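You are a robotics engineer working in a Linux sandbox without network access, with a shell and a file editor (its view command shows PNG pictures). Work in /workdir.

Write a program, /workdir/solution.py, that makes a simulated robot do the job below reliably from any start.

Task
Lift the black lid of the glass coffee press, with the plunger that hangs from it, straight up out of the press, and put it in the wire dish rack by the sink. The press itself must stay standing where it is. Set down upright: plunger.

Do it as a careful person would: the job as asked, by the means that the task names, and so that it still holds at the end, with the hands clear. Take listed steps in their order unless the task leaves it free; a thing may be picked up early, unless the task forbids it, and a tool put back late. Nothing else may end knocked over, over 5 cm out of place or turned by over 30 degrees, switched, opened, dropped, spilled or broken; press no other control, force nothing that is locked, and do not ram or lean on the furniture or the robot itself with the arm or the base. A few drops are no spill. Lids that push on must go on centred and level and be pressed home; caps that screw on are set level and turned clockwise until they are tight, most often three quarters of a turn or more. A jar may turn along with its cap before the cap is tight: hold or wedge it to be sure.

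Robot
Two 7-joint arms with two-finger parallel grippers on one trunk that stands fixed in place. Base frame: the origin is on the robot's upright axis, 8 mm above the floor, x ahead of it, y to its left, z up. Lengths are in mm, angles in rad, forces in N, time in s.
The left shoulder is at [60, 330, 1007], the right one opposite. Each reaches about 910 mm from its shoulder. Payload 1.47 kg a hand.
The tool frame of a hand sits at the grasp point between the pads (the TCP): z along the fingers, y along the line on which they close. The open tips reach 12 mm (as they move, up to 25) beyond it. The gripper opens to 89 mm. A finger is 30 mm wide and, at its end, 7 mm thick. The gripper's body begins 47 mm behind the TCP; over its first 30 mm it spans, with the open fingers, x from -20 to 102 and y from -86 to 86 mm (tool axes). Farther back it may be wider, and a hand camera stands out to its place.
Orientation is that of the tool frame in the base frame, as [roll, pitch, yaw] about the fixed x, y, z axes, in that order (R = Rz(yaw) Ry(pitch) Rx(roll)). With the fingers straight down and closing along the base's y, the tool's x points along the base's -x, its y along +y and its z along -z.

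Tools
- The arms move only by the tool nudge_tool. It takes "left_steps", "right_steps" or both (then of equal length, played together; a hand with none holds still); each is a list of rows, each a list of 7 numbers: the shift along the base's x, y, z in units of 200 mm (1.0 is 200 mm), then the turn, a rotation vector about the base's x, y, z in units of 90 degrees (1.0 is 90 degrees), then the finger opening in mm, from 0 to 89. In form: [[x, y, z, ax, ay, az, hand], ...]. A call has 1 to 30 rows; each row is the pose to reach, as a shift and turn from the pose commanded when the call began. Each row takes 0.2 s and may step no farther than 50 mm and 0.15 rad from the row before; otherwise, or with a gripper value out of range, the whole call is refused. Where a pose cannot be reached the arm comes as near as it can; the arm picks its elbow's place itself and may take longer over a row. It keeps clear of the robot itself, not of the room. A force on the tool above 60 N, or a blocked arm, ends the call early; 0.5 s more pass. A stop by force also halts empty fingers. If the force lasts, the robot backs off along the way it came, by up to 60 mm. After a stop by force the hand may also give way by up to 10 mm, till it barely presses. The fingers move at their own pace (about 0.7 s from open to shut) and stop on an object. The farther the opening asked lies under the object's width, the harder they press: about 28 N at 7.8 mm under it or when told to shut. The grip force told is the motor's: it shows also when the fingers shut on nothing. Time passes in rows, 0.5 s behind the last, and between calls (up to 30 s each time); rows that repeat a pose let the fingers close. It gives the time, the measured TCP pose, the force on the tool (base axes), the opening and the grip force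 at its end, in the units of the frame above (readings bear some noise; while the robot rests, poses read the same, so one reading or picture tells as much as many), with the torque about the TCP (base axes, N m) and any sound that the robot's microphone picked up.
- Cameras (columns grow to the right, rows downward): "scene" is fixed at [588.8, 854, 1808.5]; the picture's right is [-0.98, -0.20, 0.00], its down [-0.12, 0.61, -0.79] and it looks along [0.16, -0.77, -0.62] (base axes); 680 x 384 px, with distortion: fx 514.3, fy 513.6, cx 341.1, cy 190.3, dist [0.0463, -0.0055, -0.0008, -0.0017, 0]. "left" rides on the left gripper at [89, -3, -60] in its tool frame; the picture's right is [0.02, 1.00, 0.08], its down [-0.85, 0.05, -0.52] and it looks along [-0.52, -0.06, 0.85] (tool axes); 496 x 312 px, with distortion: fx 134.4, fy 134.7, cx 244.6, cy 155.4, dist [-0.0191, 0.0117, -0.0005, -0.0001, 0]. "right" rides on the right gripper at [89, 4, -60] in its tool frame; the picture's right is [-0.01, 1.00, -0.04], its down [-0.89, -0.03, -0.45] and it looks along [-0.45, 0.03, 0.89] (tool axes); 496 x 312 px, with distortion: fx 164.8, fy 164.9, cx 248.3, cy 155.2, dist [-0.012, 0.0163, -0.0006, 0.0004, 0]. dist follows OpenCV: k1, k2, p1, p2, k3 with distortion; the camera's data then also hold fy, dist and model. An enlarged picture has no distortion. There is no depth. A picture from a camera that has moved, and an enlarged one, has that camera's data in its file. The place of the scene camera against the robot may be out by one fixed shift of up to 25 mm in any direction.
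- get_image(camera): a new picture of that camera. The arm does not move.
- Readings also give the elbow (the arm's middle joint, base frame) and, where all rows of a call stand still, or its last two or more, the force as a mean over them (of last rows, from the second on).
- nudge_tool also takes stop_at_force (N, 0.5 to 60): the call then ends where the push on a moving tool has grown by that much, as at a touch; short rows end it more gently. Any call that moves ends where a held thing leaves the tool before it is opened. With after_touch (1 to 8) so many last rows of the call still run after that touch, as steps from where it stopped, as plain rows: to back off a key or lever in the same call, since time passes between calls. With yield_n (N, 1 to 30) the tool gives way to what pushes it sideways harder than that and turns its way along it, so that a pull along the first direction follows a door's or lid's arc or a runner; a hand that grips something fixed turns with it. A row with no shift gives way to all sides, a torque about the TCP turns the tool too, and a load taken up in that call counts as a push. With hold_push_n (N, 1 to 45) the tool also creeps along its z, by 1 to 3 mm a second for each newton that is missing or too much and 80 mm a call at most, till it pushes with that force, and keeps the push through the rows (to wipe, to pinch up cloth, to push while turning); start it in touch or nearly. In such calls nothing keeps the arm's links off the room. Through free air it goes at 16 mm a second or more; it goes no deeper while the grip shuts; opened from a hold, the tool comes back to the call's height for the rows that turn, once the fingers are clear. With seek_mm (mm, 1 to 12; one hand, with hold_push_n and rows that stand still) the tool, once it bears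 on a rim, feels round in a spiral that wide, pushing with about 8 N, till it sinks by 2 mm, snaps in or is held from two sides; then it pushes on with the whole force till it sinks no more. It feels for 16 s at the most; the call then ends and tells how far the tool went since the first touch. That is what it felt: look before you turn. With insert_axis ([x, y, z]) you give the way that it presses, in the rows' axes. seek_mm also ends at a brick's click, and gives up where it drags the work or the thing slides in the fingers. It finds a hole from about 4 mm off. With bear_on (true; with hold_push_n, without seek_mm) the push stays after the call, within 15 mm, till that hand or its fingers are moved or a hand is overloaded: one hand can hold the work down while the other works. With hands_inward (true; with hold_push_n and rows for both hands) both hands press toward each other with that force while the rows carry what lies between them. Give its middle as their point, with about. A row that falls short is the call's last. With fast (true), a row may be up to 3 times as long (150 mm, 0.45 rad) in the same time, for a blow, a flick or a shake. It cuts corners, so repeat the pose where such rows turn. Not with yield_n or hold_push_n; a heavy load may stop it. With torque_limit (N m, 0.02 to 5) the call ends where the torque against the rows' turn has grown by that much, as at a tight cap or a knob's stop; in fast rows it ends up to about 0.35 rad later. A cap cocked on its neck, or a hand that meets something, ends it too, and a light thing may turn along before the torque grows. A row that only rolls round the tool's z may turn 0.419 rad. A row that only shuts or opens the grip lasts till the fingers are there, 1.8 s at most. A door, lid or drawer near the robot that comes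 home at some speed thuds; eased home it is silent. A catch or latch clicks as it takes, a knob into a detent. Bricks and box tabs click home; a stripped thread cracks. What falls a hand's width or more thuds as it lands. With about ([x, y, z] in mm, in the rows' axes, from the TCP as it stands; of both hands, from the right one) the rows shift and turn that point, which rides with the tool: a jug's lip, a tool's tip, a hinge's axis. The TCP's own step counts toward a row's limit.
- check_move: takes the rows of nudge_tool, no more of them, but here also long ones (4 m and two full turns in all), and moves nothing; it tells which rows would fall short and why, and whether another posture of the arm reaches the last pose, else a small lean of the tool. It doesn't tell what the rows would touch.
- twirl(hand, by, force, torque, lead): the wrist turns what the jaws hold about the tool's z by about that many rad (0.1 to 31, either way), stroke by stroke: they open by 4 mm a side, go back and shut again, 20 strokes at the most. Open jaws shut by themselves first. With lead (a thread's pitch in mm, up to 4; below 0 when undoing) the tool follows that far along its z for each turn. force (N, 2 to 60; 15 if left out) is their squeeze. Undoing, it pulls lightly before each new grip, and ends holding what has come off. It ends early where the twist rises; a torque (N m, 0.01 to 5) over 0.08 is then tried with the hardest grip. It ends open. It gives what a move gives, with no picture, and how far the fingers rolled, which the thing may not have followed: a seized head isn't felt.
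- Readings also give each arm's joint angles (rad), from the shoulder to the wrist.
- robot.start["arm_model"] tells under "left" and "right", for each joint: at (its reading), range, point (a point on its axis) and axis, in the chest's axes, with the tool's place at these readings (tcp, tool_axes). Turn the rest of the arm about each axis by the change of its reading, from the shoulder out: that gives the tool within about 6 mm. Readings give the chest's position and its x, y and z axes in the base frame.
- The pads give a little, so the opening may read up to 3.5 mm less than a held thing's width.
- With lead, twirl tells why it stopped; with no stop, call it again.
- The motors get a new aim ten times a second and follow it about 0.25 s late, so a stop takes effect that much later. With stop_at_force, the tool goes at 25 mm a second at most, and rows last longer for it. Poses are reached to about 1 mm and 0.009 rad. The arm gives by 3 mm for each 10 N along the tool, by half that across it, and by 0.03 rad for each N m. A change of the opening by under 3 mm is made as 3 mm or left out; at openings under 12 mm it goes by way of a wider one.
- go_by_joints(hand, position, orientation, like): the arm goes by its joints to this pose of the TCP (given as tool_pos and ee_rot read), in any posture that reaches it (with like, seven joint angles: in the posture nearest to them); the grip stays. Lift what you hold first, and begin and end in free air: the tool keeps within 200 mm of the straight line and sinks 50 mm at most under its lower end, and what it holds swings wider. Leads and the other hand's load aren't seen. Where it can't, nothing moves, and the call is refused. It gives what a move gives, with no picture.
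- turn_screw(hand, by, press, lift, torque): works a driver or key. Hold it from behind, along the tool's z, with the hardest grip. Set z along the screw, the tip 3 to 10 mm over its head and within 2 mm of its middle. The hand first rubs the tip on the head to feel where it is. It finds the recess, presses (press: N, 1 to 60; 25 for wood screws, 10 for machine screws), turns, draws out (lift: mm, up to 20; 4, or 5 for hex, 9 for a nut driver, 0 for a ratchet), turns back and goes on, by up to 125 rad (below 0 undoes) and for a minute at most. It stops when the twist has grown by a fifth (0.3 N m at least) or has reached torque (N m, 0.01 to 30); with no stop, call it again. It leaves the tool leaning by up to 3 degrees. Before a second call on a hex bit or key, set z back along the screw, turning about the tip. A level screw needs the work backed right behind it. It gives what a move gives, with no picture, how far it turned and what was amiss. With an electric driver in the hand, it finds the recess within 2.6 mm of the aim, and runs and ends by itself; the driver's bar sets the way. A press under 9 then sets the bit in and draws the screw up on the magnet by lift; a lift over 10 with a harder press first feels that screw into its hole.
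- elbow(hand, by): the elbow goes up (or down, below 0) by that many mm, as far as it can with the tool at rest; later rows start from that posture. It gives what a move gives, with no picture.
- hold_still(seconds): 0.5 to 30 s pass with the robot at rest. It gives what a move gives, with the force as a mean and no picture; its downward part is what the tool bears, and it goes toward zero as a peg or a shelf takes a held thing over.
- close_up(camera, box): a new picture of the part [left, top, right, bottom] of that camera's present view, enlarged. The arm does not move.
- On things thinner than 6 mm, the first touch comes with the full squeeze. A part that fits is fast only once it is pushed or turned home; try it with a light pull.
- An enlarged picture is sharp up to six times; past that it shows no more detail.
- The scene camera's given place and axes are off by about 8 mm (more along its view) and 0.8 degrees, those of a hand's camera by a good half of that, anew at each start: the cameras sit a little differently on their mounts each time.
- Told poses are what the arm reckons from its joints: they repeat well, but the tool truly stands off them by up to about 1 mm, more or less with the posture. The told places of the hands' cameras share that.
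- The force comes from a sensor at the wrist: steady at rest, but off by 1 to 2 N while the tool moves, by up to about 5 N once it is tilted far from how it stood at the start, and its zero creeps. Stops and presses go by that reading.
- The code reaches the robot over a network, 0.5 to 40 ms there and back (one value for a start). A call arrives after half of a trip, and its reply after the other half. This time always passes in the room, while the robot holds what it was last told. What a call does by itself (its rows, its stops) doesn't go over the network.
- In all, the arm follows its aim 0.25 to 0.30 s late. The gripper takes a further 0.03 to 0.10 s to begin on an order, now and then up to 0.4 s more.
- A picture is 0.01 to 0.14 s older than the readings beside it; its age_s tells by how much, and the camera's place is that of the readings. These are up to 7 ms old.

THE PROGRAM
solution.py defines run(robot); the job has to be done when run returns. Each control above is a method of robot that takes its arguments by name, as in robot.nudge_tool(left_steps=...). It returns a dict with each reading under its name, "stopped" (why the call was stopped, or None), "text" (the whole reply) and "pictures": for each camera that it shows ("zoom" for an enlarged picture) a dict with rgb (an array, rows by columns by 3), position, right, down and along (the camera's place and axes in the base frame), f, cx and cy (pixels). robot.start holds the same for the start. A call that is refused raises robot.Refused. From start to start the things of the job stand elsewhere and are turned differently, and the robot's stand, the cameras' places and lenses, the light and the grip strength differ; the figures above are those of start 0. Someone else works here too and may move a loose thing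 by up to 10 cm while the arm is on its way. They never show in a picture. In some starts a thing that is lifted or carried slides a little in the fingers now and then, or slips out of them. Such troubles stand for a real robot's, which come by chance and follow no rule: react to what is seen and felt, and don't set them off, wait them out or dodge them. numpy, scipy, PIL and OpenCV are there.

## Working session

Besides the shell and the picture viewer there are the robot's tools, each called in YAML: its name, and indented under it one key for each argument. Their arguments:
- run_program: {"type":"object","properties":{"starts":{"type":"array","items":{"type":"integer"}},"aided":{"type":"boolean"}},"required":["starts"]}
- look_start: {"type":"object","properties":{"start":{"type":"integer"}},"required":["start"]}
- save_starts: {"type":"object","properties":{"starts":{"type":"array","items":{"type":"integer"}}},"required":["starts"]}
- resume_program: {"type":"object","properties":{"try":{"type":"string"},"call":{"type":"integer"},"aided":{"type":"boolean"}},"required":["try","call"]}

Start 0 reads:
t: 0.0
left_tool_pos: [351.1, 605.2, 1198.3]
left_ee_rot: [3.14, 0.0, 3.141]
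left_force: [0.0, 0.0, 0.0]
left_ft_torque: [0.0, 0.0, 0.0]
left_finger_gap: 88.9
left_grip_force: 0.0
left_joint angles: [-0.557, -0.173, -0.169, 1.552, -0.03, 1.759, 2.412]
left_elbow: [55.9, 338.0, 1305.0]
right_tool_pos: [352.5, -171.2, 1209.2]
right_ee_rot: [3.14, 0.0, 3.14]
right_force: [0.0, 0.0, 0.0]
right_ft_torque: [0.0, 0.0, 0.0]
right_finger_gap: 88.9
right_grip_force: 0.0
right_joint angles: [1.194, -0.436, -0.461, 1.695, -0.195, 1.836, -2.421]
right_elbow: [52.0, -414.1, 1292.1]
chest position: [0.1, -0.2, 1007.0]
chest axes: [[1.0, -0.0002, 0.0], [0.0002, 1.0, 0.0], [0.0, 0.0, 1.0]]
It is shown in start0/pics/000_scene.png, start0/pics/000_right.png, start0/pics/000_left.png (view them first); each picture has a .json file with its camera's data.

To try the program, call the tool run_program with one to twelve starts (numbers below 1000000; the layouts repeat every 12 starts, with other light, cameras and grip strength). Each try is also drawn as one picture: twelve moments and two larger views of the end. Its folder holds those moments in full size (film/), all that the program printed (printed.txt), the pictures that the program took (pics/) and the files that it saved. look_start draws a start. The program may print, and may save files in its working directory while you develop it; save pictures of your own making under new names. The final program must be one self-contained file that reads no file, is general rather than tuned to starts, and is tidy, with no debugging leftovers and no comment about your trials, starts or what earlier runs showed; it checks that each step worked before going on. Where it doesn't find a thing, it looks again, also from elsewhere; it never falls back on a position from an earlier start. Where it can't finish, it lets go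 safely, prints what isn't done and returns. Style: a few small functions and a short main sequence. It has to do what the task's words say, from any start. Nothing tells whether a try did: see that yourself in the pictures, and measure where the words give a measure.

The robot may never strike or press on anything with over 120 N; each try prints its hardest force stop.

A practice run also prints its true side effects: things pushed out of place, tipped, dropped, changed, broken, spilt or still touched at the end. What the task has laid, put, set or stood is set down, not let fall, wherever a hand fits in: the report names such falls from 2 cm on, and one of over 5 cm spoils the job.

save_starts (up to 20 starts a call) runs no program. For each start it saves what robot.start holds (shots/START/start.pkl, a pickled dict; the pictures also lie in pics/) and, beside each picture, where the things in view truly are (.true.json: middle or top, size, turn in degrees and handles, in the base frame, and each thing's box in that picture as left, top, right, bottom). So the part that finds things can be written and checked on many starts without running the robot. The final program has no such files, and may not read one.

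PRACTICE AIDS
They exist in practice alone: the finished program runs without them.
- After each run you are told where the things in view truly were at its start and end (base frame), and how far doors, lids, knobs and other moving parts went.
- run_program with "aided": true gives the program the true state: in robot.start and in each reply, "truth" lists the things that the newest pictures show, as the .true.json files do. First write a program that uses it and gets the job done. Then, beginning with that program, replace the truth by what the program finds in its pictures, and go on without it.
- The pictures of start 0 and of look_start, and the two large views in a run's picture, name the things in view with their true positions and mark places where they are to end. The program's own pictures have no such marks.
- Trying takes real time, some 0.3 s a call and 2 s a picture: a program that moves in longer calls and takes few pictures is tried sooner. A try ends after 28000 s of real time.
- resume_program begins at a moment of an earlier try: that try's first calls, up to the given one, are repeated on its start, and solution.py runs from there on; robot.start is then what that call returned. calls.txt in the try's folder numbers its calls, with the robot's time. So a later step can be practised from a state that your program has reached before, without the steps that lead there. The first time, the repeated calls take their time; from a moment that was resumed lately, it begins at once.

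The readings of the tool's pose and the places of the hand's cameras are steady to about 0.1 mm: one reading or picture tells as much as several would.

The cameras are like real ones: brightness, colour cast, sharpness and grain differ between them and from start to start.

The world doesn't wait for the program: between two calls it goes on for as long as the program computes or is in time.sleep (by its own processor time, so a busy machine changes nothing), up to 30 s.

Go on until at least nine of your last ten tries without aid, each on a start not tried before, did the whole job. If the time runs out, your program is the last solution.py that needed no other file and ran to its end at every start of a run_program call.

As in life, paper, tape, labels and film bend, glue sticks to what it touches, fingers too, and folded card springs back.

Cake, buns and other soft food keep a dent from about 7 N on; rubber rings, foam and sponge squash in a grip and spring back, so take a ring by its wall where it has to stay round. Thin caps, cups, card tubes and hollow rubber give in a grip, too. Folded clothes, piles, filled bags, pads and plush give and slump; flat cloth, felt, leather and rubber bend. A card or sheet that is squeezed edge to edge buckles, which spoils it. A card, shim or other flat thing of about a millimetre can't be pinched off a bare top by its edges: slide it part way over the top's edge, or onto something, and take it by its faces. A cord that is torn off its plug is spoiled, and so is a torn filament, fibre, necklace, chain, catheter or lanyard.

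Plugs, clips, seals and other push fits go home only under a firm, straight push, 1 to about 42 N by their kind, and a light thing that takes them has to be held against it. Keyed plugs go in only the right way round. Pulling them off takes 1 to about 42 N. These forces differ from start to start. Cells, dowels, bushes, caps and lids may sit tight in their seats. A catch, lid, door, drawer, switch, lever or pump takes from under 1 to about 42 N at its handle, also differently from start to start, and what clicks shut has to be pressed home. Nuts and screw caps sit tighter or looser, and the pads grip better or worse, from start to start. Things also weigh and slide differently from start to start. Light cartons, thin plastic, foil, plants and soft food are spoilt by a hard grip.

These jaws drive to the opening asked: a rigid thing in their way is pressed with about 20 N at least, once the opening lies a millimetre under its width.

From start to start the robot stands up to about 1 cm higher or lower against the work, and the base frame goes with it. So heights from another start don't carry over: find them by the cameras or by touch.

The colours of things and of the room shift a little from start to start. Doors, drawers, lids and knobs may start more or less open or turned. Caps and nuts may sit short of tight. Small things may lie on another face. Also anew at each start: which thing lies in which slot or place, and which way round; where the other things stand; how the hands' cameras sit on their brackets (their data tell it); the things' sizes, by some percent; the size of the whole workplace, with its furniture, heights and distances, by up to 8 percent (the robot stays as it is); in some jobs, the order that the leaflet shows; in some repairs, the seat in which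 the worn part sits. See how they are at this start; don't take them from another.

```bash
cd /workdir && ls -laR . | head -50 && cat start0/pics/*.json; nproc; python3 -c "import cv2, scipy, numpy; print(cv2.__version__, scipy.__version__, numpy.__version__)"
```

```text
.:
total 16
drwxr-xr-x  4 agent agent 4096 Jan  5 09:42 .
drwxr-xr-x 22 root  root  4096 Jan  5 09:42 ..
drwxr-xr-x  2 agent agent 4096 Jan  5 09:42 pics
drwxr-xr-x  3 agent agent 4096 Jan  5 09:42 start0

./pics:
total 8
drwxr-xr-x 2 agent agent 4096 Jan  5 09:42 .
drwxr-xr-x 4 agent agent 4096 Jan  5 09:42 ..

./start0:
total 12
drwxr-xr-x 3 agent agent 4096 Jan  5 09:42 .
drwxr-xr-x 4 agent agent 4096 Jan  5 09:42 ..
drwxr-xr-x 2 agent agent 4096 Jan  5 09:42 pics

./start0/pics:
total 736
drwxr-xr-x 2 agent agent   4096 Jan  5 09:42 .
drwxr-xr-x 3 agent agent   4096 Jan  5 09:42 ..
-rw-r--r-- 1 agent agent    276 Jan  1  1970 000_left.json
-rw-r--r-- 1 agent agent 223135 Jan  1  1970 000_left.png
-rw-r--r-- 1 agent agent    273 Jan  1  1970 000_right.json
-rw-r--r-- 1 agent agent 184082 Jan  1  1970 000_right.png
-rw-r--r-- 1 agent agent    276 Jan  1  1970 000_scene.json
-rw-r--r-- 1 agent agent 322288 Jan  1  1970 000_scene.png
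{"position": [262.4, 601.6, 1257.9], "right": [-0.0161, 0.9968, -0.0776], "down": [0.855, 0.054, 0.5158], "along": [0.5183, -0.0581, -0.8532], "f": 134.4, "cx": 244.6, "cy": 155.4, "fy": 134.7, "dist": [-0.0191, 0.0117, -0.0005, -0.0001, 0], "model": "radial", "age_s": 0.034}{"position": [263.1, -168.4, 1270.2], "right": [0.0141, 0.999, 0.0406], "down": [0.8912, -0.031, 0.4526], "along": [0.4534, 0.0298, -0.8909], "f": 164.8, "cx": 248.3, "cy": 155.2, "fy": 164.9, "dist": [-0.012, 0.0163, -0.0006, 0.0004, 0], "model": "radial", "age_s": 0.039}{"position": [588.8, 854.0, 1808.5], "right": [-0.9797, -0.2006, 0.0], "down": [-0.1241, 0.6061, -0.7857], "along": [0.1576, -0.7697, -0.6186], "f": 514.3, "cx": 341.1, "cy": 190.3, "fy": 513.6, "dist": [0.0463, -0.0055, -0.0008, -0.0017, 0], "model": "radial", "age_s": 0.05}2
4.12.0 1.16.1 2.3.5
```

View /workdir/start0/pics/000_scene.png

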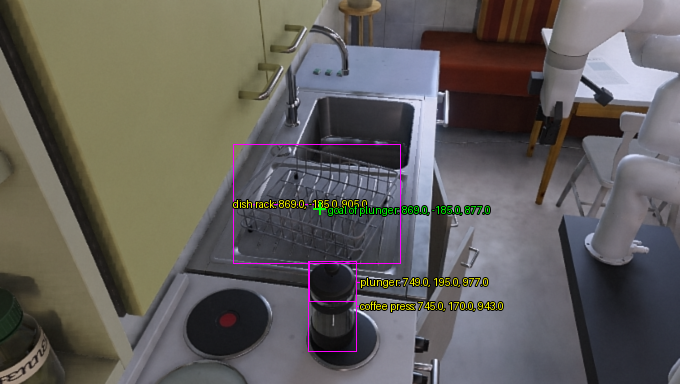

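View /workdir/start0/pics/000_right.png

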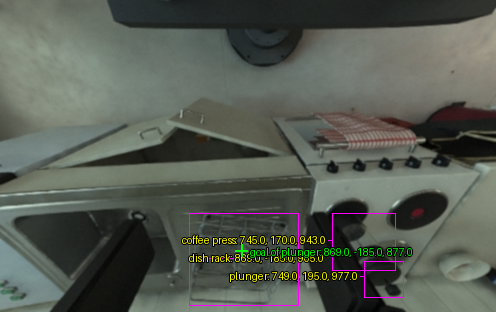

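View /workdir/start0/pics/000_left.png

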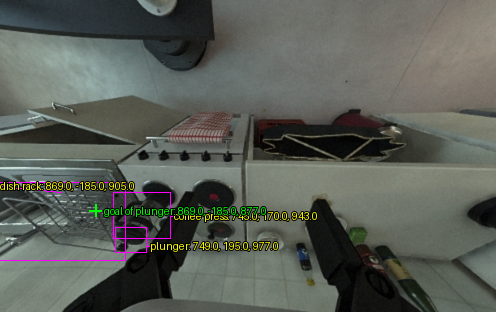

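save_starts:
  starts: [0,1,2,3,4,5,6,7,8,9,10,11,12,13,14,15,16,17,18,19]

```text
shots/0: start.pkl, pics/000_scene.true.json, pics/000_right.true.json, pics/000_left.true.json
shots/1: start.pkl, pics/000_scene.true.json, pics/000_right.true.json, pics/000_left.true.json
shots/2: start.pkl, pics/000_scene.true.json, pics/000_right.true.json, pics/000_left.true.json
shots/3: start.pkl, pics/000_scene.true.json, pics/000_right.true.json, pics/000_left.true.json
shots/4: start.pkl, pics/000_scene.true.json, pics/000_right.true.json, pics/000_left.true.json
shots/5: start.pkl, pics/000_scene.true.json, pics/000_right.true.json, pics/000_left.true.json
shots/6: start.pkl, pics/000_scene.true.json, pics/000_right.true.json, pics/000_left.true.json
shots/7: start.pkl, pics/000_scene.true.json, pics/000_right.true.json, pics/000_left.true.json
shots/8: start.pkl, pics/000_scene.true.json, pics/000_right.true.json, pics/000_left.true.json
shots/9: start.pkl, pics/000_scene.true.json, pics/000_right.true.json, pics/000_left.true.json
shots/10: start.pkl, pics/000_scene.true.json, pics/000_right.true.json, pics/000_left.true.json
shots/11: start.pkl, pics/000_scene.true.json, pics/000_right.true.json, pics/000_left.true.json
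shots/12: start.pkl, pics/000_scene.true.json, pics/000_right.true.json, pics/000_left.true.json
shots/13: start.pkl, pics/000_scene.true.json, pics/000_right.true.json, pics/000_left.true.json
shots/14: start.pkl, pics/000_scene.true.json, pics/000_right.true.json, pics/000_left.true.json
shots/15: start.pkl, pics/000_scene.true.json, pics/000_right.true.json, pics/000_left.true.json
shots/16: start.pkl, pics/000_scene.true.json, pics/000_right.true.json, pics/000_left.true.json
shots/17: start.pkl, pics/000_scene.true.json, pics/000_right.true.json, pics/000_left.true.json
shots/18: start.pkl, pics/000_scene.true.json, pics/000_right.true.json, pics/000_left.true.json
shots/19: start.pkl, pics/000_scene.true.json, pics/000_right.true.json, pics/000_left.true.json
```

```bash
cd /workdir && ls -R shots/0; cat shots/0/pics/*true.json; python3 -c "
import pickle,json
d=pickle.load(open('shots/0/start.pkl','rb'))
for k,v in d.items():
    if k=='pictures':
        for c,p in v.items(): print(c,{a:(b if a!='rgb' else b.shape) for a,b in p.items()})
    else: print(k,v)
for s in range(20):
    d=pickle.load(open(f'shots/{s}/start.pkl','rb'))
    print(s,d['left_tool_pos'],d['right_tool_pos'],d['chest position'], d['pictures']['scene']['position'],d['pictures']['scene']['along'], [d['pictures'][c]['f'] for c in ('scene','left','right')])
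    print('   ',open(f'shots/{s}/pics/000_scene.true.json').read().replace('\n','').replace('  ',''))
"
```

```text
shots/0:
pics
start.pkl

shots/0/pics:
000_left.json
000_left.png
000_left.true.json
000_right.json
000_right.png
000_right.true.json
000_scene.json
000_scene.png
000_scene.true.json
{"time_s": 0.0, "things": [{"name": "plunger", "centre": [749.0, 195.0, 977.0], "size": [92.0, 92.0, 190.0], "yaw": -99.0, "tilt": 0, "foot_top_z": [882.0, 1072.0], "handles": [[749.0, 195.0, 1064.0]], "box": [115, 227, 146, 252]}, {"name": "dish rack", "centre": [869.0, -185.0, 905.0], "size": [360.0, 300.0, 110.0], "yaw": -13.0, "tilt": 0, "foot_top_z": [850.0, 960.0], "box": [-3, 182, 125, 260]}, {"name": "coffee press", "centre": [745.0, 170.0, 943.0], "size": [145.0, 90.0, 162.0], "yaw": -99.0, "tilt": 0, "foot_top_z": [862.0, 1024.0], "handles": [[734.0, 105.0, 951.0]], "box": [113, 192, 170, 238]}]}{"time_s": 0.0, "things": [{"name": "plunger", "centre": [749.0, 195.0, 977.0], "size": [92.0, 92.0, 190.0], "yaw": -99.0, "tilt": 0, "foot_top_z": [882.0, 1072.0], "handles": [[749.0, 195.0, 1064.0]], "box": [364, 261, 403, 297]}, {"name": "dish rack", "centre": [869.0, -185.0, 905.0], "size": [360.0, 300.0, 110.0], "yaw": -13.0, "tilt": 0, "foot_top_z": [850.0, 960.0], "box": [189, 213, 298, 305]}, {"name": "coffee press", "centre": [745.0, 170.0, 943.0], "size": [145.0, 90.0, 162.0], "yaw": -99.0, "tilt": 0, "foot_top_z": [862.0, 1024.0], "handles": [[734.0, 105.0, 951.0]], "box": [332, 213, 395, 270]}]}{"time_s": 0.0, "things": [{"name": "plunger", "centre": [749.0, 195.0, 977.0], "size": [92.0, 92.0, 190.0], "yaw": -99.0, "tilt": 0, "foot_top_z": [882.0, 1072.0], "handles": [[749.0, 195.0, 1064.0]], "box": [309, 261, 356, 301]}, {"name": "dish rack", "centre": [869.0, -185.0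, 905.0], "size": [360.0, 300.0, 110.0], "yaw": -13.0, "tilt": 0, "foot_top_z": [850.0, 960.0], "box": [233, 144, 400, 263]}, {"name": "coffee press", "centre": [745.0, 170.0, 943.0], "size": [145.0, 90.0, 162.0], "yaw": -99.0, "tilt": 0, "foot_top_z": [862.0, 1024.0], "handles": [[734.0, 105.0, 951.0]], "box": [308, 261, 356, 351]}]}stopped None
text t: 0.0
left_tool_pos: [351.1, 605.2, 1198.3]
left_ee_rot: [3.14, 0.0, 3.141]
left_force: [0.0, 0.0, 0.0]
left_ft_torque: [0.0, 0.0, 0.0]
left_finger_gap: 88.9
left_grip_force: 0.0
left_joint angles: [-0.557, -0.173, -0.169, 1.552, -0.03, 1.759, 2.412]
left_elbow: [55.9, 338.0, 1305.0]
right_tool_pos: [352.5, -171.2, 1209.2]
right_ee_rot: [3.14, 0.0, 3.14]
right_force: [0.0, 0.0, 0.0]
right_ft_torque: [0.0, 0.0, 0.0]
right_finger_gap: 88.9
right_grip_force: 0.0
right_joint angles: [1.194, -0.436, -0.461, 1.695, -0.195, 1.836, -2.421]
right_elbow: [52.0, -414.1, 1292.1]
chest position: [0.1, -0.2, 1007.0]
chest axes: [[1.0, -0.0002, 0.0], [0.0002, 1.0, 0.0], [0.0, 0.0, 1.0]]
t 0.0
left_tool_pos [351.1, 605.2, 1198.3]
left_ee_rot [3.14, 0.0, 3.141]
left_force [0.0, 0.0, 0.0]
left_ft_torque [0.0, 0.0, 0.0]
left_finger_gap 88.9
left_grip_force 0.0
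left_joint angles [-0.557, -0.173, -0.169, 1.552, -0.03, 1.759, 2.412]
left_elbow [55.9, 338.0, 1305.0]
right_tool_pos [352.5, -171.2, 1209.2]
right_ee_rot [3.14, 0.0, 3.14]
right_force [0.0, 0.0, 0.0]
right_ft_torque [0.0, 0.0, 0.0]
right_finger_gap 88.9
right_grip_force 0.0
right_joint angles [1.194, -0.436, -0.461, 1.695, -0.195, 1.836, -2.421]
right_elbow [52.0, -414.1, 1292.1]
chest position [0.1, -0.2, 1007.0]
chest axes [[1.0, -0.0002, 0.0], [0.0002, 1.0, 0.0], [0.0, 0.0, 1.0]]
scene {'position': array([ 588.8,  854. , 1808.5]), 'right': array([-0.9797, -0.2006,  0.    ]), 'down': array([-0.1241,  0.6061, -0.7857]), 'along': array([ 0.1576, -0.7697, -0.6186]), 'f': 514.3, 'cx': 341.1, 'cy': 190.3, 'fy': 513.6, 'dist': array([ 0.0463, -0.0055, -0.0008, -0.0017,  0.    ]), 'model': 'radial', 'age_s': 0.05, 'rgb': (384, 680, 3)}
right {'position': array([ 263.1, -168.4, 1270.2]), 'right': array([0.0141, 0.999 , 0.0406]), 'down': array([ 0.8912, -0.031 ,  0.4526]), 'along': array([ 0.4534,  0.0298, -0.8909]), 'f': 164.8, 'cx': 248.3, 'cy': 155.2, 'fy': 164.9, 'dist': array([-0.012 ,  0.0163, -0.0006,  0.0004,  0.    ]), 'model': 'radial', 'age_s': 0.039, 'rgb': (312, 496, 3)}
left {'position': array([ 262.4,  601.6, 1257.9]), 'right': array([-0.0161,  0.9968, -0.0776]), 'down': array([0.855 , 0.054 , 0.5158]), 'along': array([ 0.5183, -0.0581, -0.8532]), 'f': 134.4, 'cx': 244.6, 'cy': 155.4, 'fy': 134.7, 'dist': array([-0.0191,  0.0117, -0.0005, -0.0001,  0.    ]), 'model': 'radial', 'age_s': 0.034, 'rgb': (312, 496, 3)}
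arm_model {'left': {'at': [-0.55746, -0.17244, -0.1693, 1.55125, -0.03037, 1.75894, 2.41187], 'range': [[-3.05433, 3.05433], [-2.02458, 2.05949], [-3.05433, 3.05433], [-0.05236, 3.15905], [-3.05433, 3.05433], [-1.65806, 3.10669], [-3.05433, 3.05433]], 'point': [[60.0, 330.0, 0.0], [60.0, 330.0, 0.0], [17.3, 303.4, 288.7], [55.9, 337.9, 297.5], [294.2, 554.1, 438.1], [294.2, 554.1, 438.1], [350.9, 605.0, 341.2]], 'axis': [[0.0, 0.0, -1.0], [-0.529, 0.8486, 0.0], [0.1456, 0.0908, -0.9852], [-0.6624, 0.7486, -0.0289], [-0.7319, -0.6548, -0.1884], [-0.6669, 0.7452, 0.0008], [-0.0005, -0.0015, 1.0]], 'slides': [False, False, False, False, False, False, False], 'tcp': [350.9, 605.2, 191.4], 'tool_axes': [[-1.0, -0.0003, -0.0005], [-0.0003, 1.0, 0.0015], [0.0005, 0.0015, -1.0]]}, 'right': {'at': [1.19415, -0.4372, -0.46129, 1.69524, -0.19618, 1.83696, -2.42147], 'range': [[-3.05433, 3.05433], [-2.02458, 2.05949], [-3.05433, 3.05433], [-0.05236, 3.15905], [-3.05433, 3.05433], [-1.65806, 3.10669], [-3.05433, 3.05433]], 'point': [[60.0, -330.0, 0.0], [60.0, -330.0, 0.0], [14.4, -445.4, 265.4], [51.8, -414.3, 285.3], [295.3, -221.4, 449.0], [295.3, -221.4, 449.0], [352.6, -171.3, 352.1]], 'axis': [[0.0, 0.0, 1.0], [-0.9299, 0.3677, 0.0], [-0.1557, -0.3937, 0.9059], [-0.6844, 0.7043, 0.1885], [0.7261, 0.635, 0.2638], [-0.6584, 0.7526, 0.0005], [0.0003, 0.0009, -1.0]], 'slides': [False, False, False, False, False, False, False], 'tcp': [352.6, -171.2, 202.3], 'tool_axes': [[-1.0, 0.0015, -0.0003], [0.0015, 1.0, 0.0009], [0.0003, 0.0009, -1.0]]}}
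0 [351.1, 605.2, 1198.3] [352.5, -171.2, 1209.2] [0.1, -0.2, 1007.0] [ 588.8  854.  1808.5] [ 0.1576 -0.7697 -0.6186] [514.3, 134.4, 164.8]
    {"time_s": 0.0, "things": [{"name": "plunger", "centre": [749.0, 195.0, 977.0], "size": [92.0, 92.0, 190.0], "yaw": -99.0, "tilt": 0, "foot_top_z": [882.0, 1072.0], "handles": [[749.0, 195.0, 1064.0]], "box": [309, 261, 356, 301]}, {"name": "dish rack", "centre": [869.0, -185.0, 905.0], "size": [360.0, 300.0, 110.0], "yaw": -13.0, "tilt": 0, "foot_top_z": [850.0, 960.0], "box": [233, 144, 400, 263]}, {"name": "coffee press", "centre": [745.0, 170.0, 943.0], "size": [145.0, 90.0, 162.0], "yaw": -99.0, "tilt": 0, "foot_top_z": [862.0, 1024.0], "handles": [[734.0, 105.0, 951.0]], "box": [308, 261, 356, 351]}]}
1 [274.5, 165.3, 1288.3] [294.5, -126.4, 1266.0] [0.1, -0.0, 1006.9] [  88.   517.8 2065.7] [ 0.5165 -0.4182 -0.7473] [524.6, 170.4, 181.4]
    {"time_s": 0.0, "things": [{"name": "plunger", "centre": [726.0, 233.0, 984.0], "size": [95.0, 95.0, 196.0], "yaw": -105.0, "tilt": 0, "foot_top_z": [886.0, 1082.0], "handles": [[726.0, 233.0, 1073.0]], "box": [236, 258, 279, 295]}, {"name": "dish rack", "centre": [871.0, -155.0, 907.0], "size": [360.0, 300.0, 110.0], "yaw": 26.0, "tilt": 0, "foot_top_z": [852.0, 962.0], "box": [269, 137, 423, 262]}, {"name": "coffee press", "centre": [719.0, 208.0, 948.0], "size": [149.0, 93.0, 167.0], "yaw": -105.0, "tilt": 0, "foot_top_z": [864.0, 1032.0], "handles": [[702.0, 143.0, 957.0]], "box": [237, 269, 301, 331]}]}
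2 [346.2, 182.9, 1249.2] [348.9, -177.1, 1218.0] [0.2, -0.2, 1006.9] [ 533.7  628.6 1606.6] [ 0.1052 -0.7972 -0.5945] [512.4, 156.9, 170.3]
    {"time_s": 0.0, "things": [{"name": "plunger", "centre": [737.0, 179.0, 983.0], "size": [94.0, 94.0, 193.0], "yaw": -106.0, "tilt": 0, "foot_top_z": [886.0, 1080.0], "handles": [[737.0, 179.0, 1072.0]], "box": [193, 290, 262, 349]}, {"name": "dish rack", "centre": [862.0, -180.0, 908.0], "size": [360.0, 300.0, 110.0], "yaw": 1.0, "tilt": 0, "foot_top_z": [853.0, 963.0], "box": [109, 156, 319, 291]}, {"name": "coffee press", "centre": [730.0, 154.0, 948.0], "size": [147.0, 92.0, 165.0], "yaw": -106.0, "tilt": 0, "foot_top_z": [865.0, 1030.0], "handles": [[711.0, 90.0, 956.0]], "box": [196, 290, 273, 400]}]}
3 [322.0, 222.6, 1218.0] [304.1, -100.0, 1301.6] [0.0, -0.0, 1007.0] [ 600.8 -551.5 1709. ] [-0.0104  0.6549 -0.7556] [408.1, 191.4, 141.6]
    {"time_s": 0.0, "things": [{"name": "plunger", "centre": [739.0, 307.0, 987.0], "size": [95.0, 95.0, 196.0], "yaw": -100.0, "tilt": 0, "foot_top_z": [889.0, 1085.0], "handles": [[739.0, 307.0, 1077.0]], "box": [369, 89, 407, 119]}, {"name": "dish rack", "centre": [887.0, -81.0, 911.0], "size": [360.0, 300.0, 110.0], "yaw": 97.0, "tilt": 0, "foot_top_z": [856.0, 966.0], "box": [381, 184, 575, 358]}, {"name": "coffee press", "centre": [735.0, 282.0, 951.0], "size": [149.0, 93.0, 167.0], "yaw": -100.0, "tilt": 0, "foot_top_z": [868.0, 1035.0], "handles": [[723.0, 215.0, 960.0]], "box": [365, 110, 405, 167]}]}
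4 [348.3, 607.7, 1217.6] [356.8, -161.8, 1211.2] [-0.1, -0.1, 1007.0] [ 589.9  859.  1808.7] [-0.0256 -0.7024 -0.7113] [432.8, 179.5, 175.7]
    {"time_s": 0.0, "things": [{"name": "plunger", "centre": [739.0, 218.0, 1001.0], "size": [99.0, 99.0, 204.0], "yaw": -90.0, "tilt": 0, "foot_top_z": [900.0, 1103.0], "handles": [[739.0, 218.0, 1095.0]], "box": [219, 214, 263, 251]}, {"name": "dish rack", "centre": [816.0, -192.0, 920.0], "size": [360.0, 300.0, 110.0], "yaw": -174.0, "tilt": 0, "foot_top_z": [865.0, 975.0], "box": [168, 115, 295, 208]}, {"name": "coffee press", "centre": [739.0, 191.0, 964.0], "size": [155.0, 97.0, 174.0], "yaw": -90.0, "tilt": 0, "foot_top_z": [877.0, 1051.0], "handles": [[739.0, 121.0, 973.0]], "box": [222, 211, 270, 292]}]}
5 [343.9, 612.2, 1201.1] [306.9, -92.5, 1277.8] [0.1, -0.1, 1006.8] [ 199.7 -743.8 2090.2] [ 0.3645  0.5251 -0.769 ] [540.5, 151.9, 151.2]
    {"time_s": 0.0, "things": [{"name": "plunger", "centre": [758.0, 256.0, 983.0], "size": [93.0, 93.0, 192.0], "yaw": -81.0, "tilt": 0, "foot_top_z": [886.0, 1079.0], "handles": [[758.0, 256.0, 1070.0]], "box": [286, 118, 318, 146]}, {"name": "dish rack", "centre": [895.0, -201.0, 909.0], "size": [360.0, 300.0, 110.0], "yaw": 107.0, "tilt": 0, "foot_top_z": [854.0, 964.0], "box": [354, 171, 527, 322]}, {"name": "coffee press", "centre": [762.0, 231.0, 948.0], "size": [146.0, 91.0, 164.0], "yaw": -81.0, "tilt": 0, "foot_top_z": [866.0, 1030.0], "handles": [[773.0, 165.0, 956.0]], "box": [287, 137, 327, 184]}]}
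6 [264.8, 540.6, 1296.3] [366.1, -139.2, 1216.3] [0.0, -0.2, 1007.0] [ 229.3 -395.5 1943.4] [ 0.3607  0.3673 -0.8573] [520.8, 170.6, 213.8]
    {"time_s": 0.0, "things": [{"name": "plunger", "centre": [689.0, 256.0, 989.0], "size": [94.0, 94.0, 195.0], "yaw": -93.0, "tilt": 0, "foot_top_z": [891.0, 1086.0], "handles": [[689.0, 256.0, 1078.0]], "box": [285, 90, 328, 126]}, {"name": "dish rack", "centre": [787.0, -179.0, 913.0], "size": [360.0, 300.0, 110.0], "yaw": 22.0, "tilt": 0, "foot_top_z": [858.0, 968.0], "box": [385, 139, 570, 335]}, {"name": "coffee press", "centre": [688.0, 230.0, 953.0], "size": [148.0, 92.0, 166.0], "yaw": -93.0, "tilt": 0, "foot_top_z": [870.0, 1037.0], "handles": [[684.0, 163.0, 962.0]], "box": [287, 112, 339, 169]}]}
7 [279.8, 524.7, 1303.6] [299.5, -114.0, 1274.7] [0.0, -0.2, 1006.9] [ 545.1  642.8 1938. ] [-0.0616 -0.5431 -0.8374] [422.3, 160.4, 191.0]
    {"time_s": 0.0, "things": [{"name": "plunger", "centre": [732.0, 176.0, 988.0], "size": [92.0, 92.0, 190.0], "yaw": -86.0, "tilt": 0, "foot_top_z": [893.0, 1083.0], "handles": [[732.0, 176.0, 1075.0]], "box": [223, 214, 262, 250]}, {"name": "dish rack", "centre": [765.0, -210.0, 916.0], "size": [360.0, 300.0, 110.0], "yaw": 91.0, "tilt": 0, "foot_top_z": [861.0, 971.0], "box": [182, 83, 290, 198]}, {"name": "coffee press", "centre": [733.0, 151.0, 954.0], "size": [145.0, 90.0, 162.0], "yaw": -86.0, "tilt": 0, "foot_top_z": [873.0, 1035.0], "handles": [[738.0, 85.0, 962.0]], "box": [227, 206, 272, 275]}]}
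8 [276.0, 529.3, 1249.3] [356.8, -161.5, 1207.5] [0.1, 0.0, 1007.0] [ 384.8 -517.7 1926.5] [ 0.2579  0.4461 -0.857 ] [473.7, 191.3, 132.2]
    {"time_s": 0.0, "things": [{"name": "plunger", "centre": [711.0, 224.0, 982.0], "size": [91.0, 91.0, 189.0], "yaw": -101.0, "tilt": 0, "foot_top_z": [888.0, 1077.0], "handles": [[711.0, 224.0, 1069.0]], "box": [276, 85, 313, 117]}, {"name": "dish rack", "centre": [818.0, -231.0, 911.0], "size": [360.0, 300.0, 110.0], "yaw": -175.0, "tilt": 0, "foot_top_z": [856.0, 966.0], "box": [333, 158, 538, 345]}, {"name": "coffee press", "centre": [706.0, 200.0, 948.0], "size": [144.0, 89.0, 161.0], "yaw": -101.0, "tilt": 0, "foot_top_z": [868.0, 1029.0], "handles": [[694.0, 136.0, 956.0]], "box": [277, 105, 317, 160]}]}
9 [282.1, 522.4, 1279.5] [276.4, -162.1, 1288.3] [0.0, -0.3, 1007.0] [ 716.3 -765.5 2179. ] [-0.1706  0.5845 -0.7933] [454.7, 198.7, 177.6]
    {"time_s": 0.0, "things": [{"name": "plunger", "centre": [704.0, 201.0, 989.0], "size": [94.0, 94.0, 195.0], "yaw": -96.0, "tilt": 0, "foot_top_z": [891.0, 1086.0], "handles": [[704.0, 201.0, 1078.0]], "box": [422, 156, 452, 181]}, {"name": "dish rack", "centre": [722.0, -253.0, 913.0], "size": [360.0, 300.0, 110.0], "yaw": 176.0, "tilt": 0, "foot_top_z": [858.0, 968.0], "box": [329, 245, 440, 376]}, {"name": "coffee press", "centre": [701.0, 176.0, 954.0], "size": [149.0, 92.0, 167.0], "yaw": -96.0, "tilt": 0, "foot_top_z": [870.0, 1037.0], "handles": [[694.0, 109.0, 962.0]], "box": [416, 169, 450, 213]}]}
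10 [270.8, 534.1, 1271.7] [370.0, -127.5, 1185.8] [-0.0, 0.0, 1007.1] [ 595.9 -745.8 1768.9] [ 0.0671  0.6725 -0.7371] [451.3, 156.9, 147.2]
    {"time_s": 0.0, "things": [{"name": "plunger", "centre": [724.0, 223.0, 998.0], "size": [97.0, 97.0, 200.0], "yaw": -92.0, "tilt": 0, "foot_top_z": [898.0, 1098.0], "handles": [[724.0, 223.0, 1090.0]], "box": [350, 86, 387, 117]}, {"name": "dish rack", "centre": [853.0, -192.0, 920.0], "size": [360.0, 300.0, 110.0], "yaw": -154.0, "tilt": 0, "foot_top_z": [865.0, 975.0], "box": [344, 177, 559, 361]}, {"name": "coffee press", "centre": [723.0, 196.0, 962.0], "size": [152.0, 95.0, 171.0], "yaw": -92.0, "tilt": 0, "foot_top_z": [877.0, 1048.0], "handles": [[720.0, 127.0, 971.0]], "box": [350, 110, 387, 166]}]}
11 [248.2, 555.4, 1245.1] [384.3, -72.6, 1177.4] [-0.1, 0.2, 1007.1] [ 499.3  999.1 1638.7] [ 0.0394 -0.8722 -0.4876] [524.6, 149.9, 166.7]
    {"time_s": 0.0, "things": [{"name": "plunger", "centre": [754.0, 283.0, 991.0], "size": [98.0, 98.0, 203.0], "yaw": -96.0, "tilt": 0, "foot_top_z": [890.0, 1092.0], "handles": [[754.0, 283.0, 1084.0]], "box": [199, 254, 258, 301]}, {"name": "dish rack", "centre": [855.0, -82.0, 911.0], "size": [360.0, 300.0, 110.0], "yaw": -11.0, "tilt": 0, "foot_top_z": [856.0, 966.0], "box": [130, 175, 317, 290]}, {"name": "coffee press", "centre": [751.0, 256.0, 954.0], "size": [154.0, 96.0, 173.0], "yaw": -96.0, "tilt": 0, "foot_top_z": [868.0, 1041.0], "handles": [[744.0, 186.0, 963.0]], "box": [201, 264, 266, 373]}]}
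12 [351.5, 605.0, 1235.7] [292.5, -131.4, 1288.3] [-0.1, -0.1, 1007.1] [  78.6 -746.2 1978.1] [ 0.4524  0.5411 -0.7089] [524.6, 144.7, 159.0]
    {"time_s": 0.0, "things": [{"name": "plunger", "centre": [749.0, 195.0, 977.0], "size": [92.0, 92.0, 190.0], "yaw": -99.0, "tilt": 0, "foot_top_z": [882.0, 1072.0], "handles": [[749.0, 195.0, 1064.0]], "box": [304, 124, 336, 150]}, {"name": "dish rack", "centre": [869.0, -185.0, 905.0], "size": [360.0, 300.0, 110.0], "yaw": -13.0, "tilt": 0, "foot_top_z": [850.0, 960.0], "box": [361, 157, 534, 291]}, {"name": "coffee press", "centre": [745.0, 170.0, 943.0], "size": [145.0, 90.0, 162.0], "yaw": -99.0, "tilt": 0, "foot_top_z": [862.0, 1024.0], "handles": [[734.0, 105.0, 951.0]], "box": [304, 143, 341, 190]}]}
13 [264.8, 540.5, 1258.5] [301.9, -107.2, 1271.0] [0.0, 0.1, 1007.2] [ 655.4  715.7 1947.9] [-0.1653 -0.5803 -0.7974] [519.4, 171.3, 175.1]
    {"time_s": 0.0, "things": [{"name": "plunger", "centre": [726.0, 233.0, 984.0], "size": [95.0, 95.0, 196.0], "yaw": -105.0, "tilt": 0, "foot_top_z": [886.0, 1082.0], "handles": [[726.0, 233.0, 1073.0]], "box": [193, 283, 246, 332]}, {"name": "dish rack", "centre": [871.0, -155.0, 907.0], "size": [360.0, 300.0, 110.0], "yaw": 26.0, "tilt": 0, "foot_top_z": [852.0, 962.0], "box": [84, 125, 238, 291]}, {"name": "coffee press", "centre": [719.0, 208.0, 948.0], "size": [149.0, 93.0, 167.0], "yaw": -105.0, "tilt": 0, "foot_top_z": [864.0, 1032.0], "handles": [[702.0, 143.0, 956.0]], "box": [197, 271, 257, 365]}]}
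14 [349.3, 177.5, 1248.1] [359.7, -155.0, 1246.2] [-0.2, 0.0, 1007.0] [ 377.6 -617.4 1656.6] [ 0.345   0.6441 -0.6827] [512.4, 152.5, 179.4]
    {"time_s": 0.0, "things": [{"name": "plunger", "centre": [737.0, 179.0, 983.0], "size": [94.0, 94.0, 193.0], "yaw": -106.0, "tilt": 0, "foot_top_z": [886.0, 1080.0], "handles": [[737.0, 179.0, 1072.0]], "box": [283, 95, 327, 132]}, {"name": "dish rack", "centre": [862.0, -180.0, 908.0], "size": [360.0, 300.0, 110.0], "yaw": 1.0, "tilt": 0, "foot_top_z": [853.0, 963.0], "box": [331, 160, 586, 362]}, {"name": "coffee press", "centre": [730.0, 154.0, 948.0], "size": [147.0, 92.0, 165.0], "yaw": -106.0, "tilt": 0, "foot_top_z": [865.0, 1030.0], "handles": [[711.0, 90.0, 956.0]], "box": [283, 123, 328, 191]}]}
15 [244.5, 558.0, 1274.8] [312.7, -68.0, 1268.0] [0.2, -0.1, 1007.0] [ 338.9  679.1 1916.7] [ 0.3886 -0.5573 -0.7338] [514.3, 157.3, 178.9]
    {"time_s": 0.0, "things": [{"name": "plunger", "centre": [739.0, 308.0, 987.0], "size": [95.0, 95.0, 196.0], "yaw": -100.0, "tilt": 0, "foot_top_z": [889.0, 1085.0], "handles": [[739.0, 308.0, 1077.0]], "box": [258, 271, 307, 316]}, {"name": "dish rack", "centre": [887.0, -80.0, 911.0], "size": [360.0, 300.0, 110.0], "yaw": 97.0, "tilt": 0, "foot_top_z": [856.0, 966.0], "box": [251, 120, 413, 263]}, {"name": "coffee press", "centre": [734.0, 282.0, 951.0], "size": [149.0, 93.0, 167.0], "yaw": -100.0, "tilt": 0, "foot_top_z": [868.0, 1035.0], "handles": [[723.0, 215.0, 960.0]], "box": [259, 273, 323, 355]}]}
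16 [348.4, 607.8, 1235.0] [362.9, -147.0, 1235.9] [-0.2, 0.3, 1007.1] [ 632.6  990.  1645.5] [-0.0963 -0.8613 -0.4989] [524.6, 148.2, 209.0]
    {"time_s": 0.0, "things": [{"name": "plunger", "centre": [739.0, 218.0, 1001.0], "size": [99.0, 99.0, 204.0], "yaw": -90.0, "tilt": 0, "foot_top_z": [900.0, 1103.0], "handles": [[739.0, 218.0, 1095.0]], "box": [196, 239, 253, 285]}, {"name": "dish rack", "centre": [816.0, -192.0, 920.0], "size": [360.0, 300.0, 110.0], "yaw": -174.0, "tilt": 0, "foot_top_z": [865.0, 975.0], "box": [126, 162, 285, 269]}, {"name": "coffee press", "centre": [739.0, 191.0, 964.0], "size": [155.0, 97.0, 174.0], "yaw": -90.0, "tilt": 0, "foot_top_z": [877.0, 1051.0], "handles": [[739.0, 121.0, 973.0]], "box": [198, 269, 260, 355]}]}
17 [343.7, 612.6, 1194.3] [302.8, -104.6, 1262.0] [-0.0, -0.1, 1006.8] [ 188.8 -472.1 1809.7] [ 0.5051  0.4441 -0.74  ] [514.3, 165.3, 168.5]
    {"time_s": 0.0, "things": [{"name": "plunger", "centre": [758.0, 256.0, 983.0], "size": [93.0, 93.0, 192.0], "yaw": -81.0, "tilt": 0, "foot_top_z": [886.0, 1079.0], "handles": [[758.0, 256.0, 1070.0]], "box": [252, 100, 293, 134]}, {"name": "dish rack", "centre": [895.0, -201.0, 909.0], "size": [360.0, 300.0, 110.0], "yaw": 107.0, "tilt": 0, "foot_top_z": [854.0, 964.0], "box": [368, 141, 565, 307]}, {"name": "coffee press", "centre": [762.0, 231.0, 948.0], "size": [146.0, 91.0, 164.0], "yaw": -81.0, "tilt": 0, "foot_top_z": [866.0, 1030.0], "handles": [[773.0, 165.0, 956.0]], "box": [254, 122, 312, 183]}]}
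18 [338.6, 617.6, 1231.2] [309.2, -84.1, 1265.3] [-0.1, 0.1, 1006.9] [ 359.4 -539.8 1840.9] [ 0.2621  0.5084 -0.8203] [441.0, 154.7, 179.6]
    {"time_s": 0.0, "things": [{"name": "plunger", "centre": [689.0, 256.0, 989.0], "size": [94.0, 94.0, 195.0], "yaw": -93.0, "tilt": 0, "foot_top_z": [891.0, 1086.0], "handles": [[689.0, 256.0, 1078.0]], "box": [273, 86, 311, 118]}, {"name": "dish rack", "centre": [787.0, -179.0, 913.0], "size": [360.0, 300.0, 110.0], "yaw": 22.0, "tilt": 0, "foot_top_z": [858.0, 968.0], "box": [318, 156, 517, 344]}, {"name": "coffee press", "centre": [688.0, 230.0, 953.0], "size": [148.0, 92.0, 166.0], "yaw": -93.0, "tilt": 0, "foot_top_z": [870.0, 1037.0], "handles": [[684.0, 163.0, 962.0]], "box": [274, 107, 313, 162]}]}
19 [412.9, 207.6, 1234.1] [340.5, -193.6, 1271.9] [-0.1, -0.0, 1007.1] [ 607.6  566.3 1582.9] [ 0.0012 -0.7839 -0.6208] [460.8, 162.2, 180.5]
    {"time_s": 0.0, "things": [{"name": "plunger", "centre": [732.0, 176.0, 988.0], "size": [92.0, 92.0, 190.0], "yaw": -86.0, "tilt": 0, "foot_top_z": [893.0, 1083.0], "handles": [[732.0, 176.0, 1075.0]], "box": [197, 305, 267, 367]}, {"name": "dish rack", "centre": [765.0, -210.0, 916.0], "size": [360.0, 300.0, 110.0], "yaw": 91.0, "tilt": 0, "foot_top_z": [861.0, 971.0], "box": [158, 153, 322, 293]}, {"name": "coffee press", "centre": [733.0, 151.0, 954.0], "size": [145.0, 90.0, 162.0], "yaw": -86.0, "tilt": 0, "foot_top_z": [873.0, 1035.0], "handles": [[738.0, 85.0, 962.0]], "box": [201, 299, 277, 400]}, {"name": "cooker front right knob", "centre": [555.0, 232.0, 810.0], "handles": [[555.0, 232.0, 810.0]], "moves": "turns", "axis": [-1.0, 0.04, 0.0], "pivot": [568.0, 232.0, 810.0], "now": 180.0, "shut_open": [180.0, 0.0]}]}
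```

```bash
cd /workdir && mkdir -p dev && cat > dev/mont.py <<'E'
import sys, cv2, numpy as np
def mont(files,out,cols=3,scale=1.0):
    ims=[cv2.imread(f) if isinstance(f,str) else f for f in files]
    ims=[cv2.resize(i,None,fx=scale,fy=scale,interpolation=cv2.INTER_CUBIC if scale>1 else cv2.INTER_AREA) for i in ims]
    h=max(i.shape[0] for i in ims);w=max(i.shape[1] for i in ims)
    rows=(len(ims)+cols-1)//cols
    M=np.zeros((rows*h,cols*w,3),np.uint8)
    for k,i in enumerate(ims):
        M[k//cols*h:k//cols*h+i.shape[0],k%cols*w:k%cols*w+i.shape[1]]=i
    cv2.imwrite(out,M)
if __name__=='__main__':
    mont(sys.argv[4:],sys.argv[1],int(sys.argv[2]),float(sys.argv[3]))
E
python3 dev/mont.py dev/m1.png 3 1 shots/{0,1,2,3,4,5,6,7,8,9,10,11}/pics/000_scene.png
```

```text
(no output)
```

View /workdir/dev/m1.png

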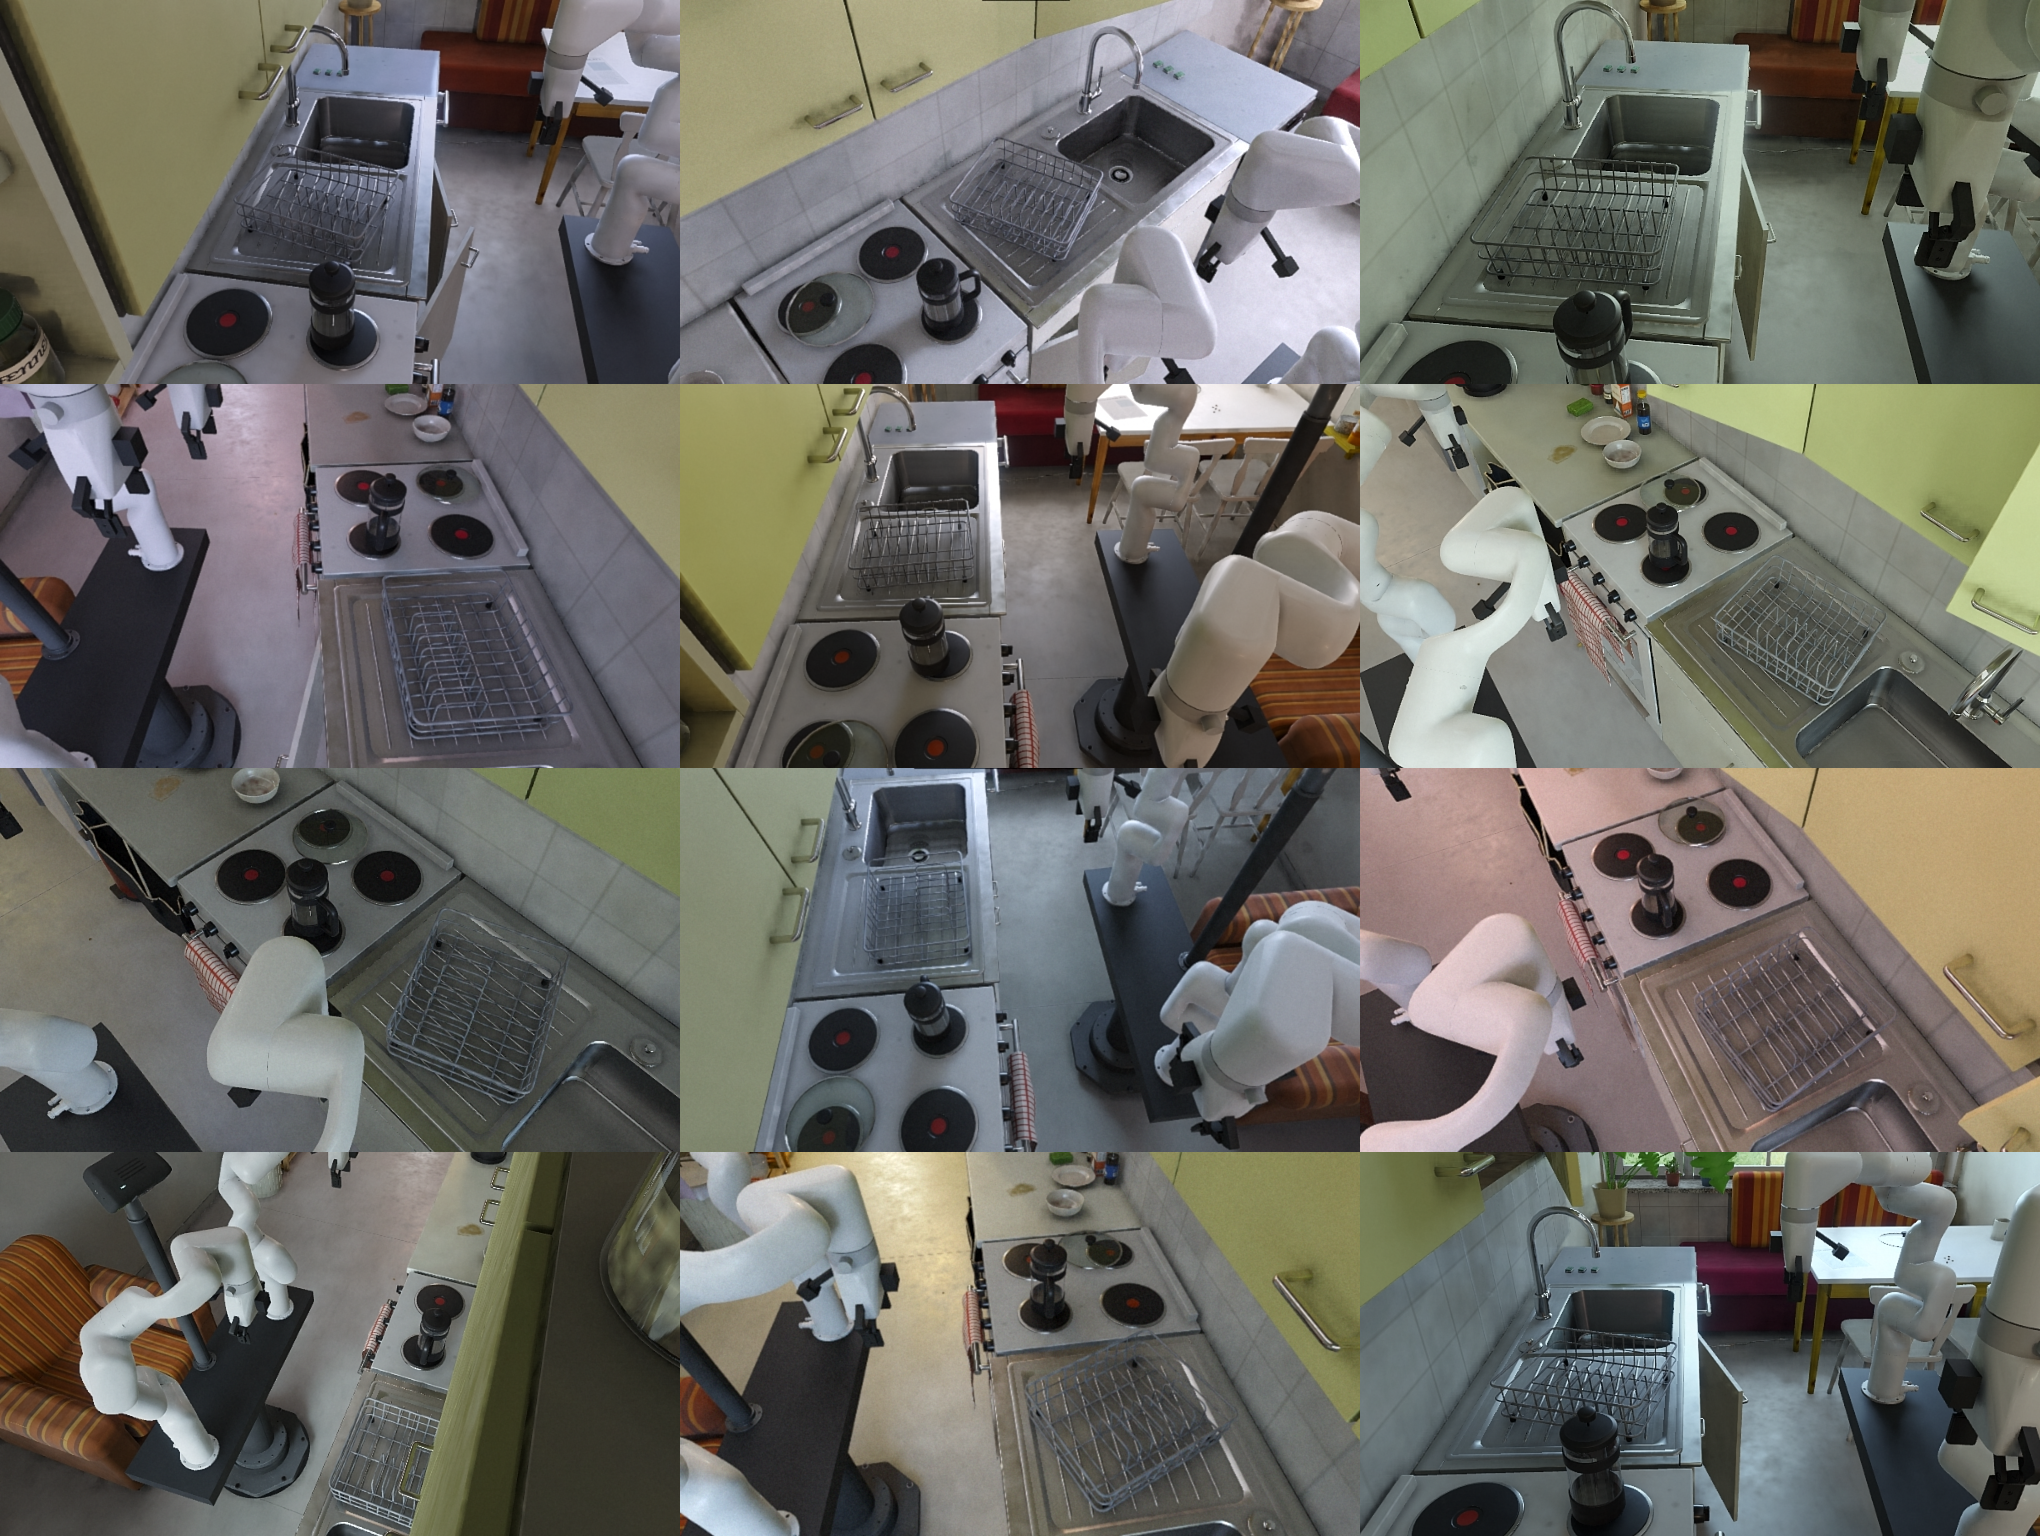

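```bash
cd /workdir && cat > solution.py <<'E'
import numpy as np, pickle
def run(robot):
    out=[]
    print(robot.start['truth'])
    T=robot.start['truth']
    things = T['scene'] if isinstance(T,dict) and 'scene' in T else T
    if isinstance(things,dict): things=things['things']
    p=robot.start['pictures']['scene']
    for t in things:
        if t['name'] in('plunger','dish rack'):
            c=np.array(t['centre'])-p['position']
            z=c@p['along']; u=p['cx']+p['f']*(c@p['right'])/z; v=p['cy']+p['f']*(c@p['down'])/z
            r=p['f']/z*(130 if t['name']=='plunger' else 200)
            r_=robot.close_up(camera='scene',box=[max(0,u-r*1.3),max(0,v-r),min(680,u+r*1.3),min(384,v+r)])
            print(r_['text']); print({k:(v if k!='rgb' else v.shape) for k,v in r_['pictures']['zoom'].items()})
E
```

```text
(no output)
```

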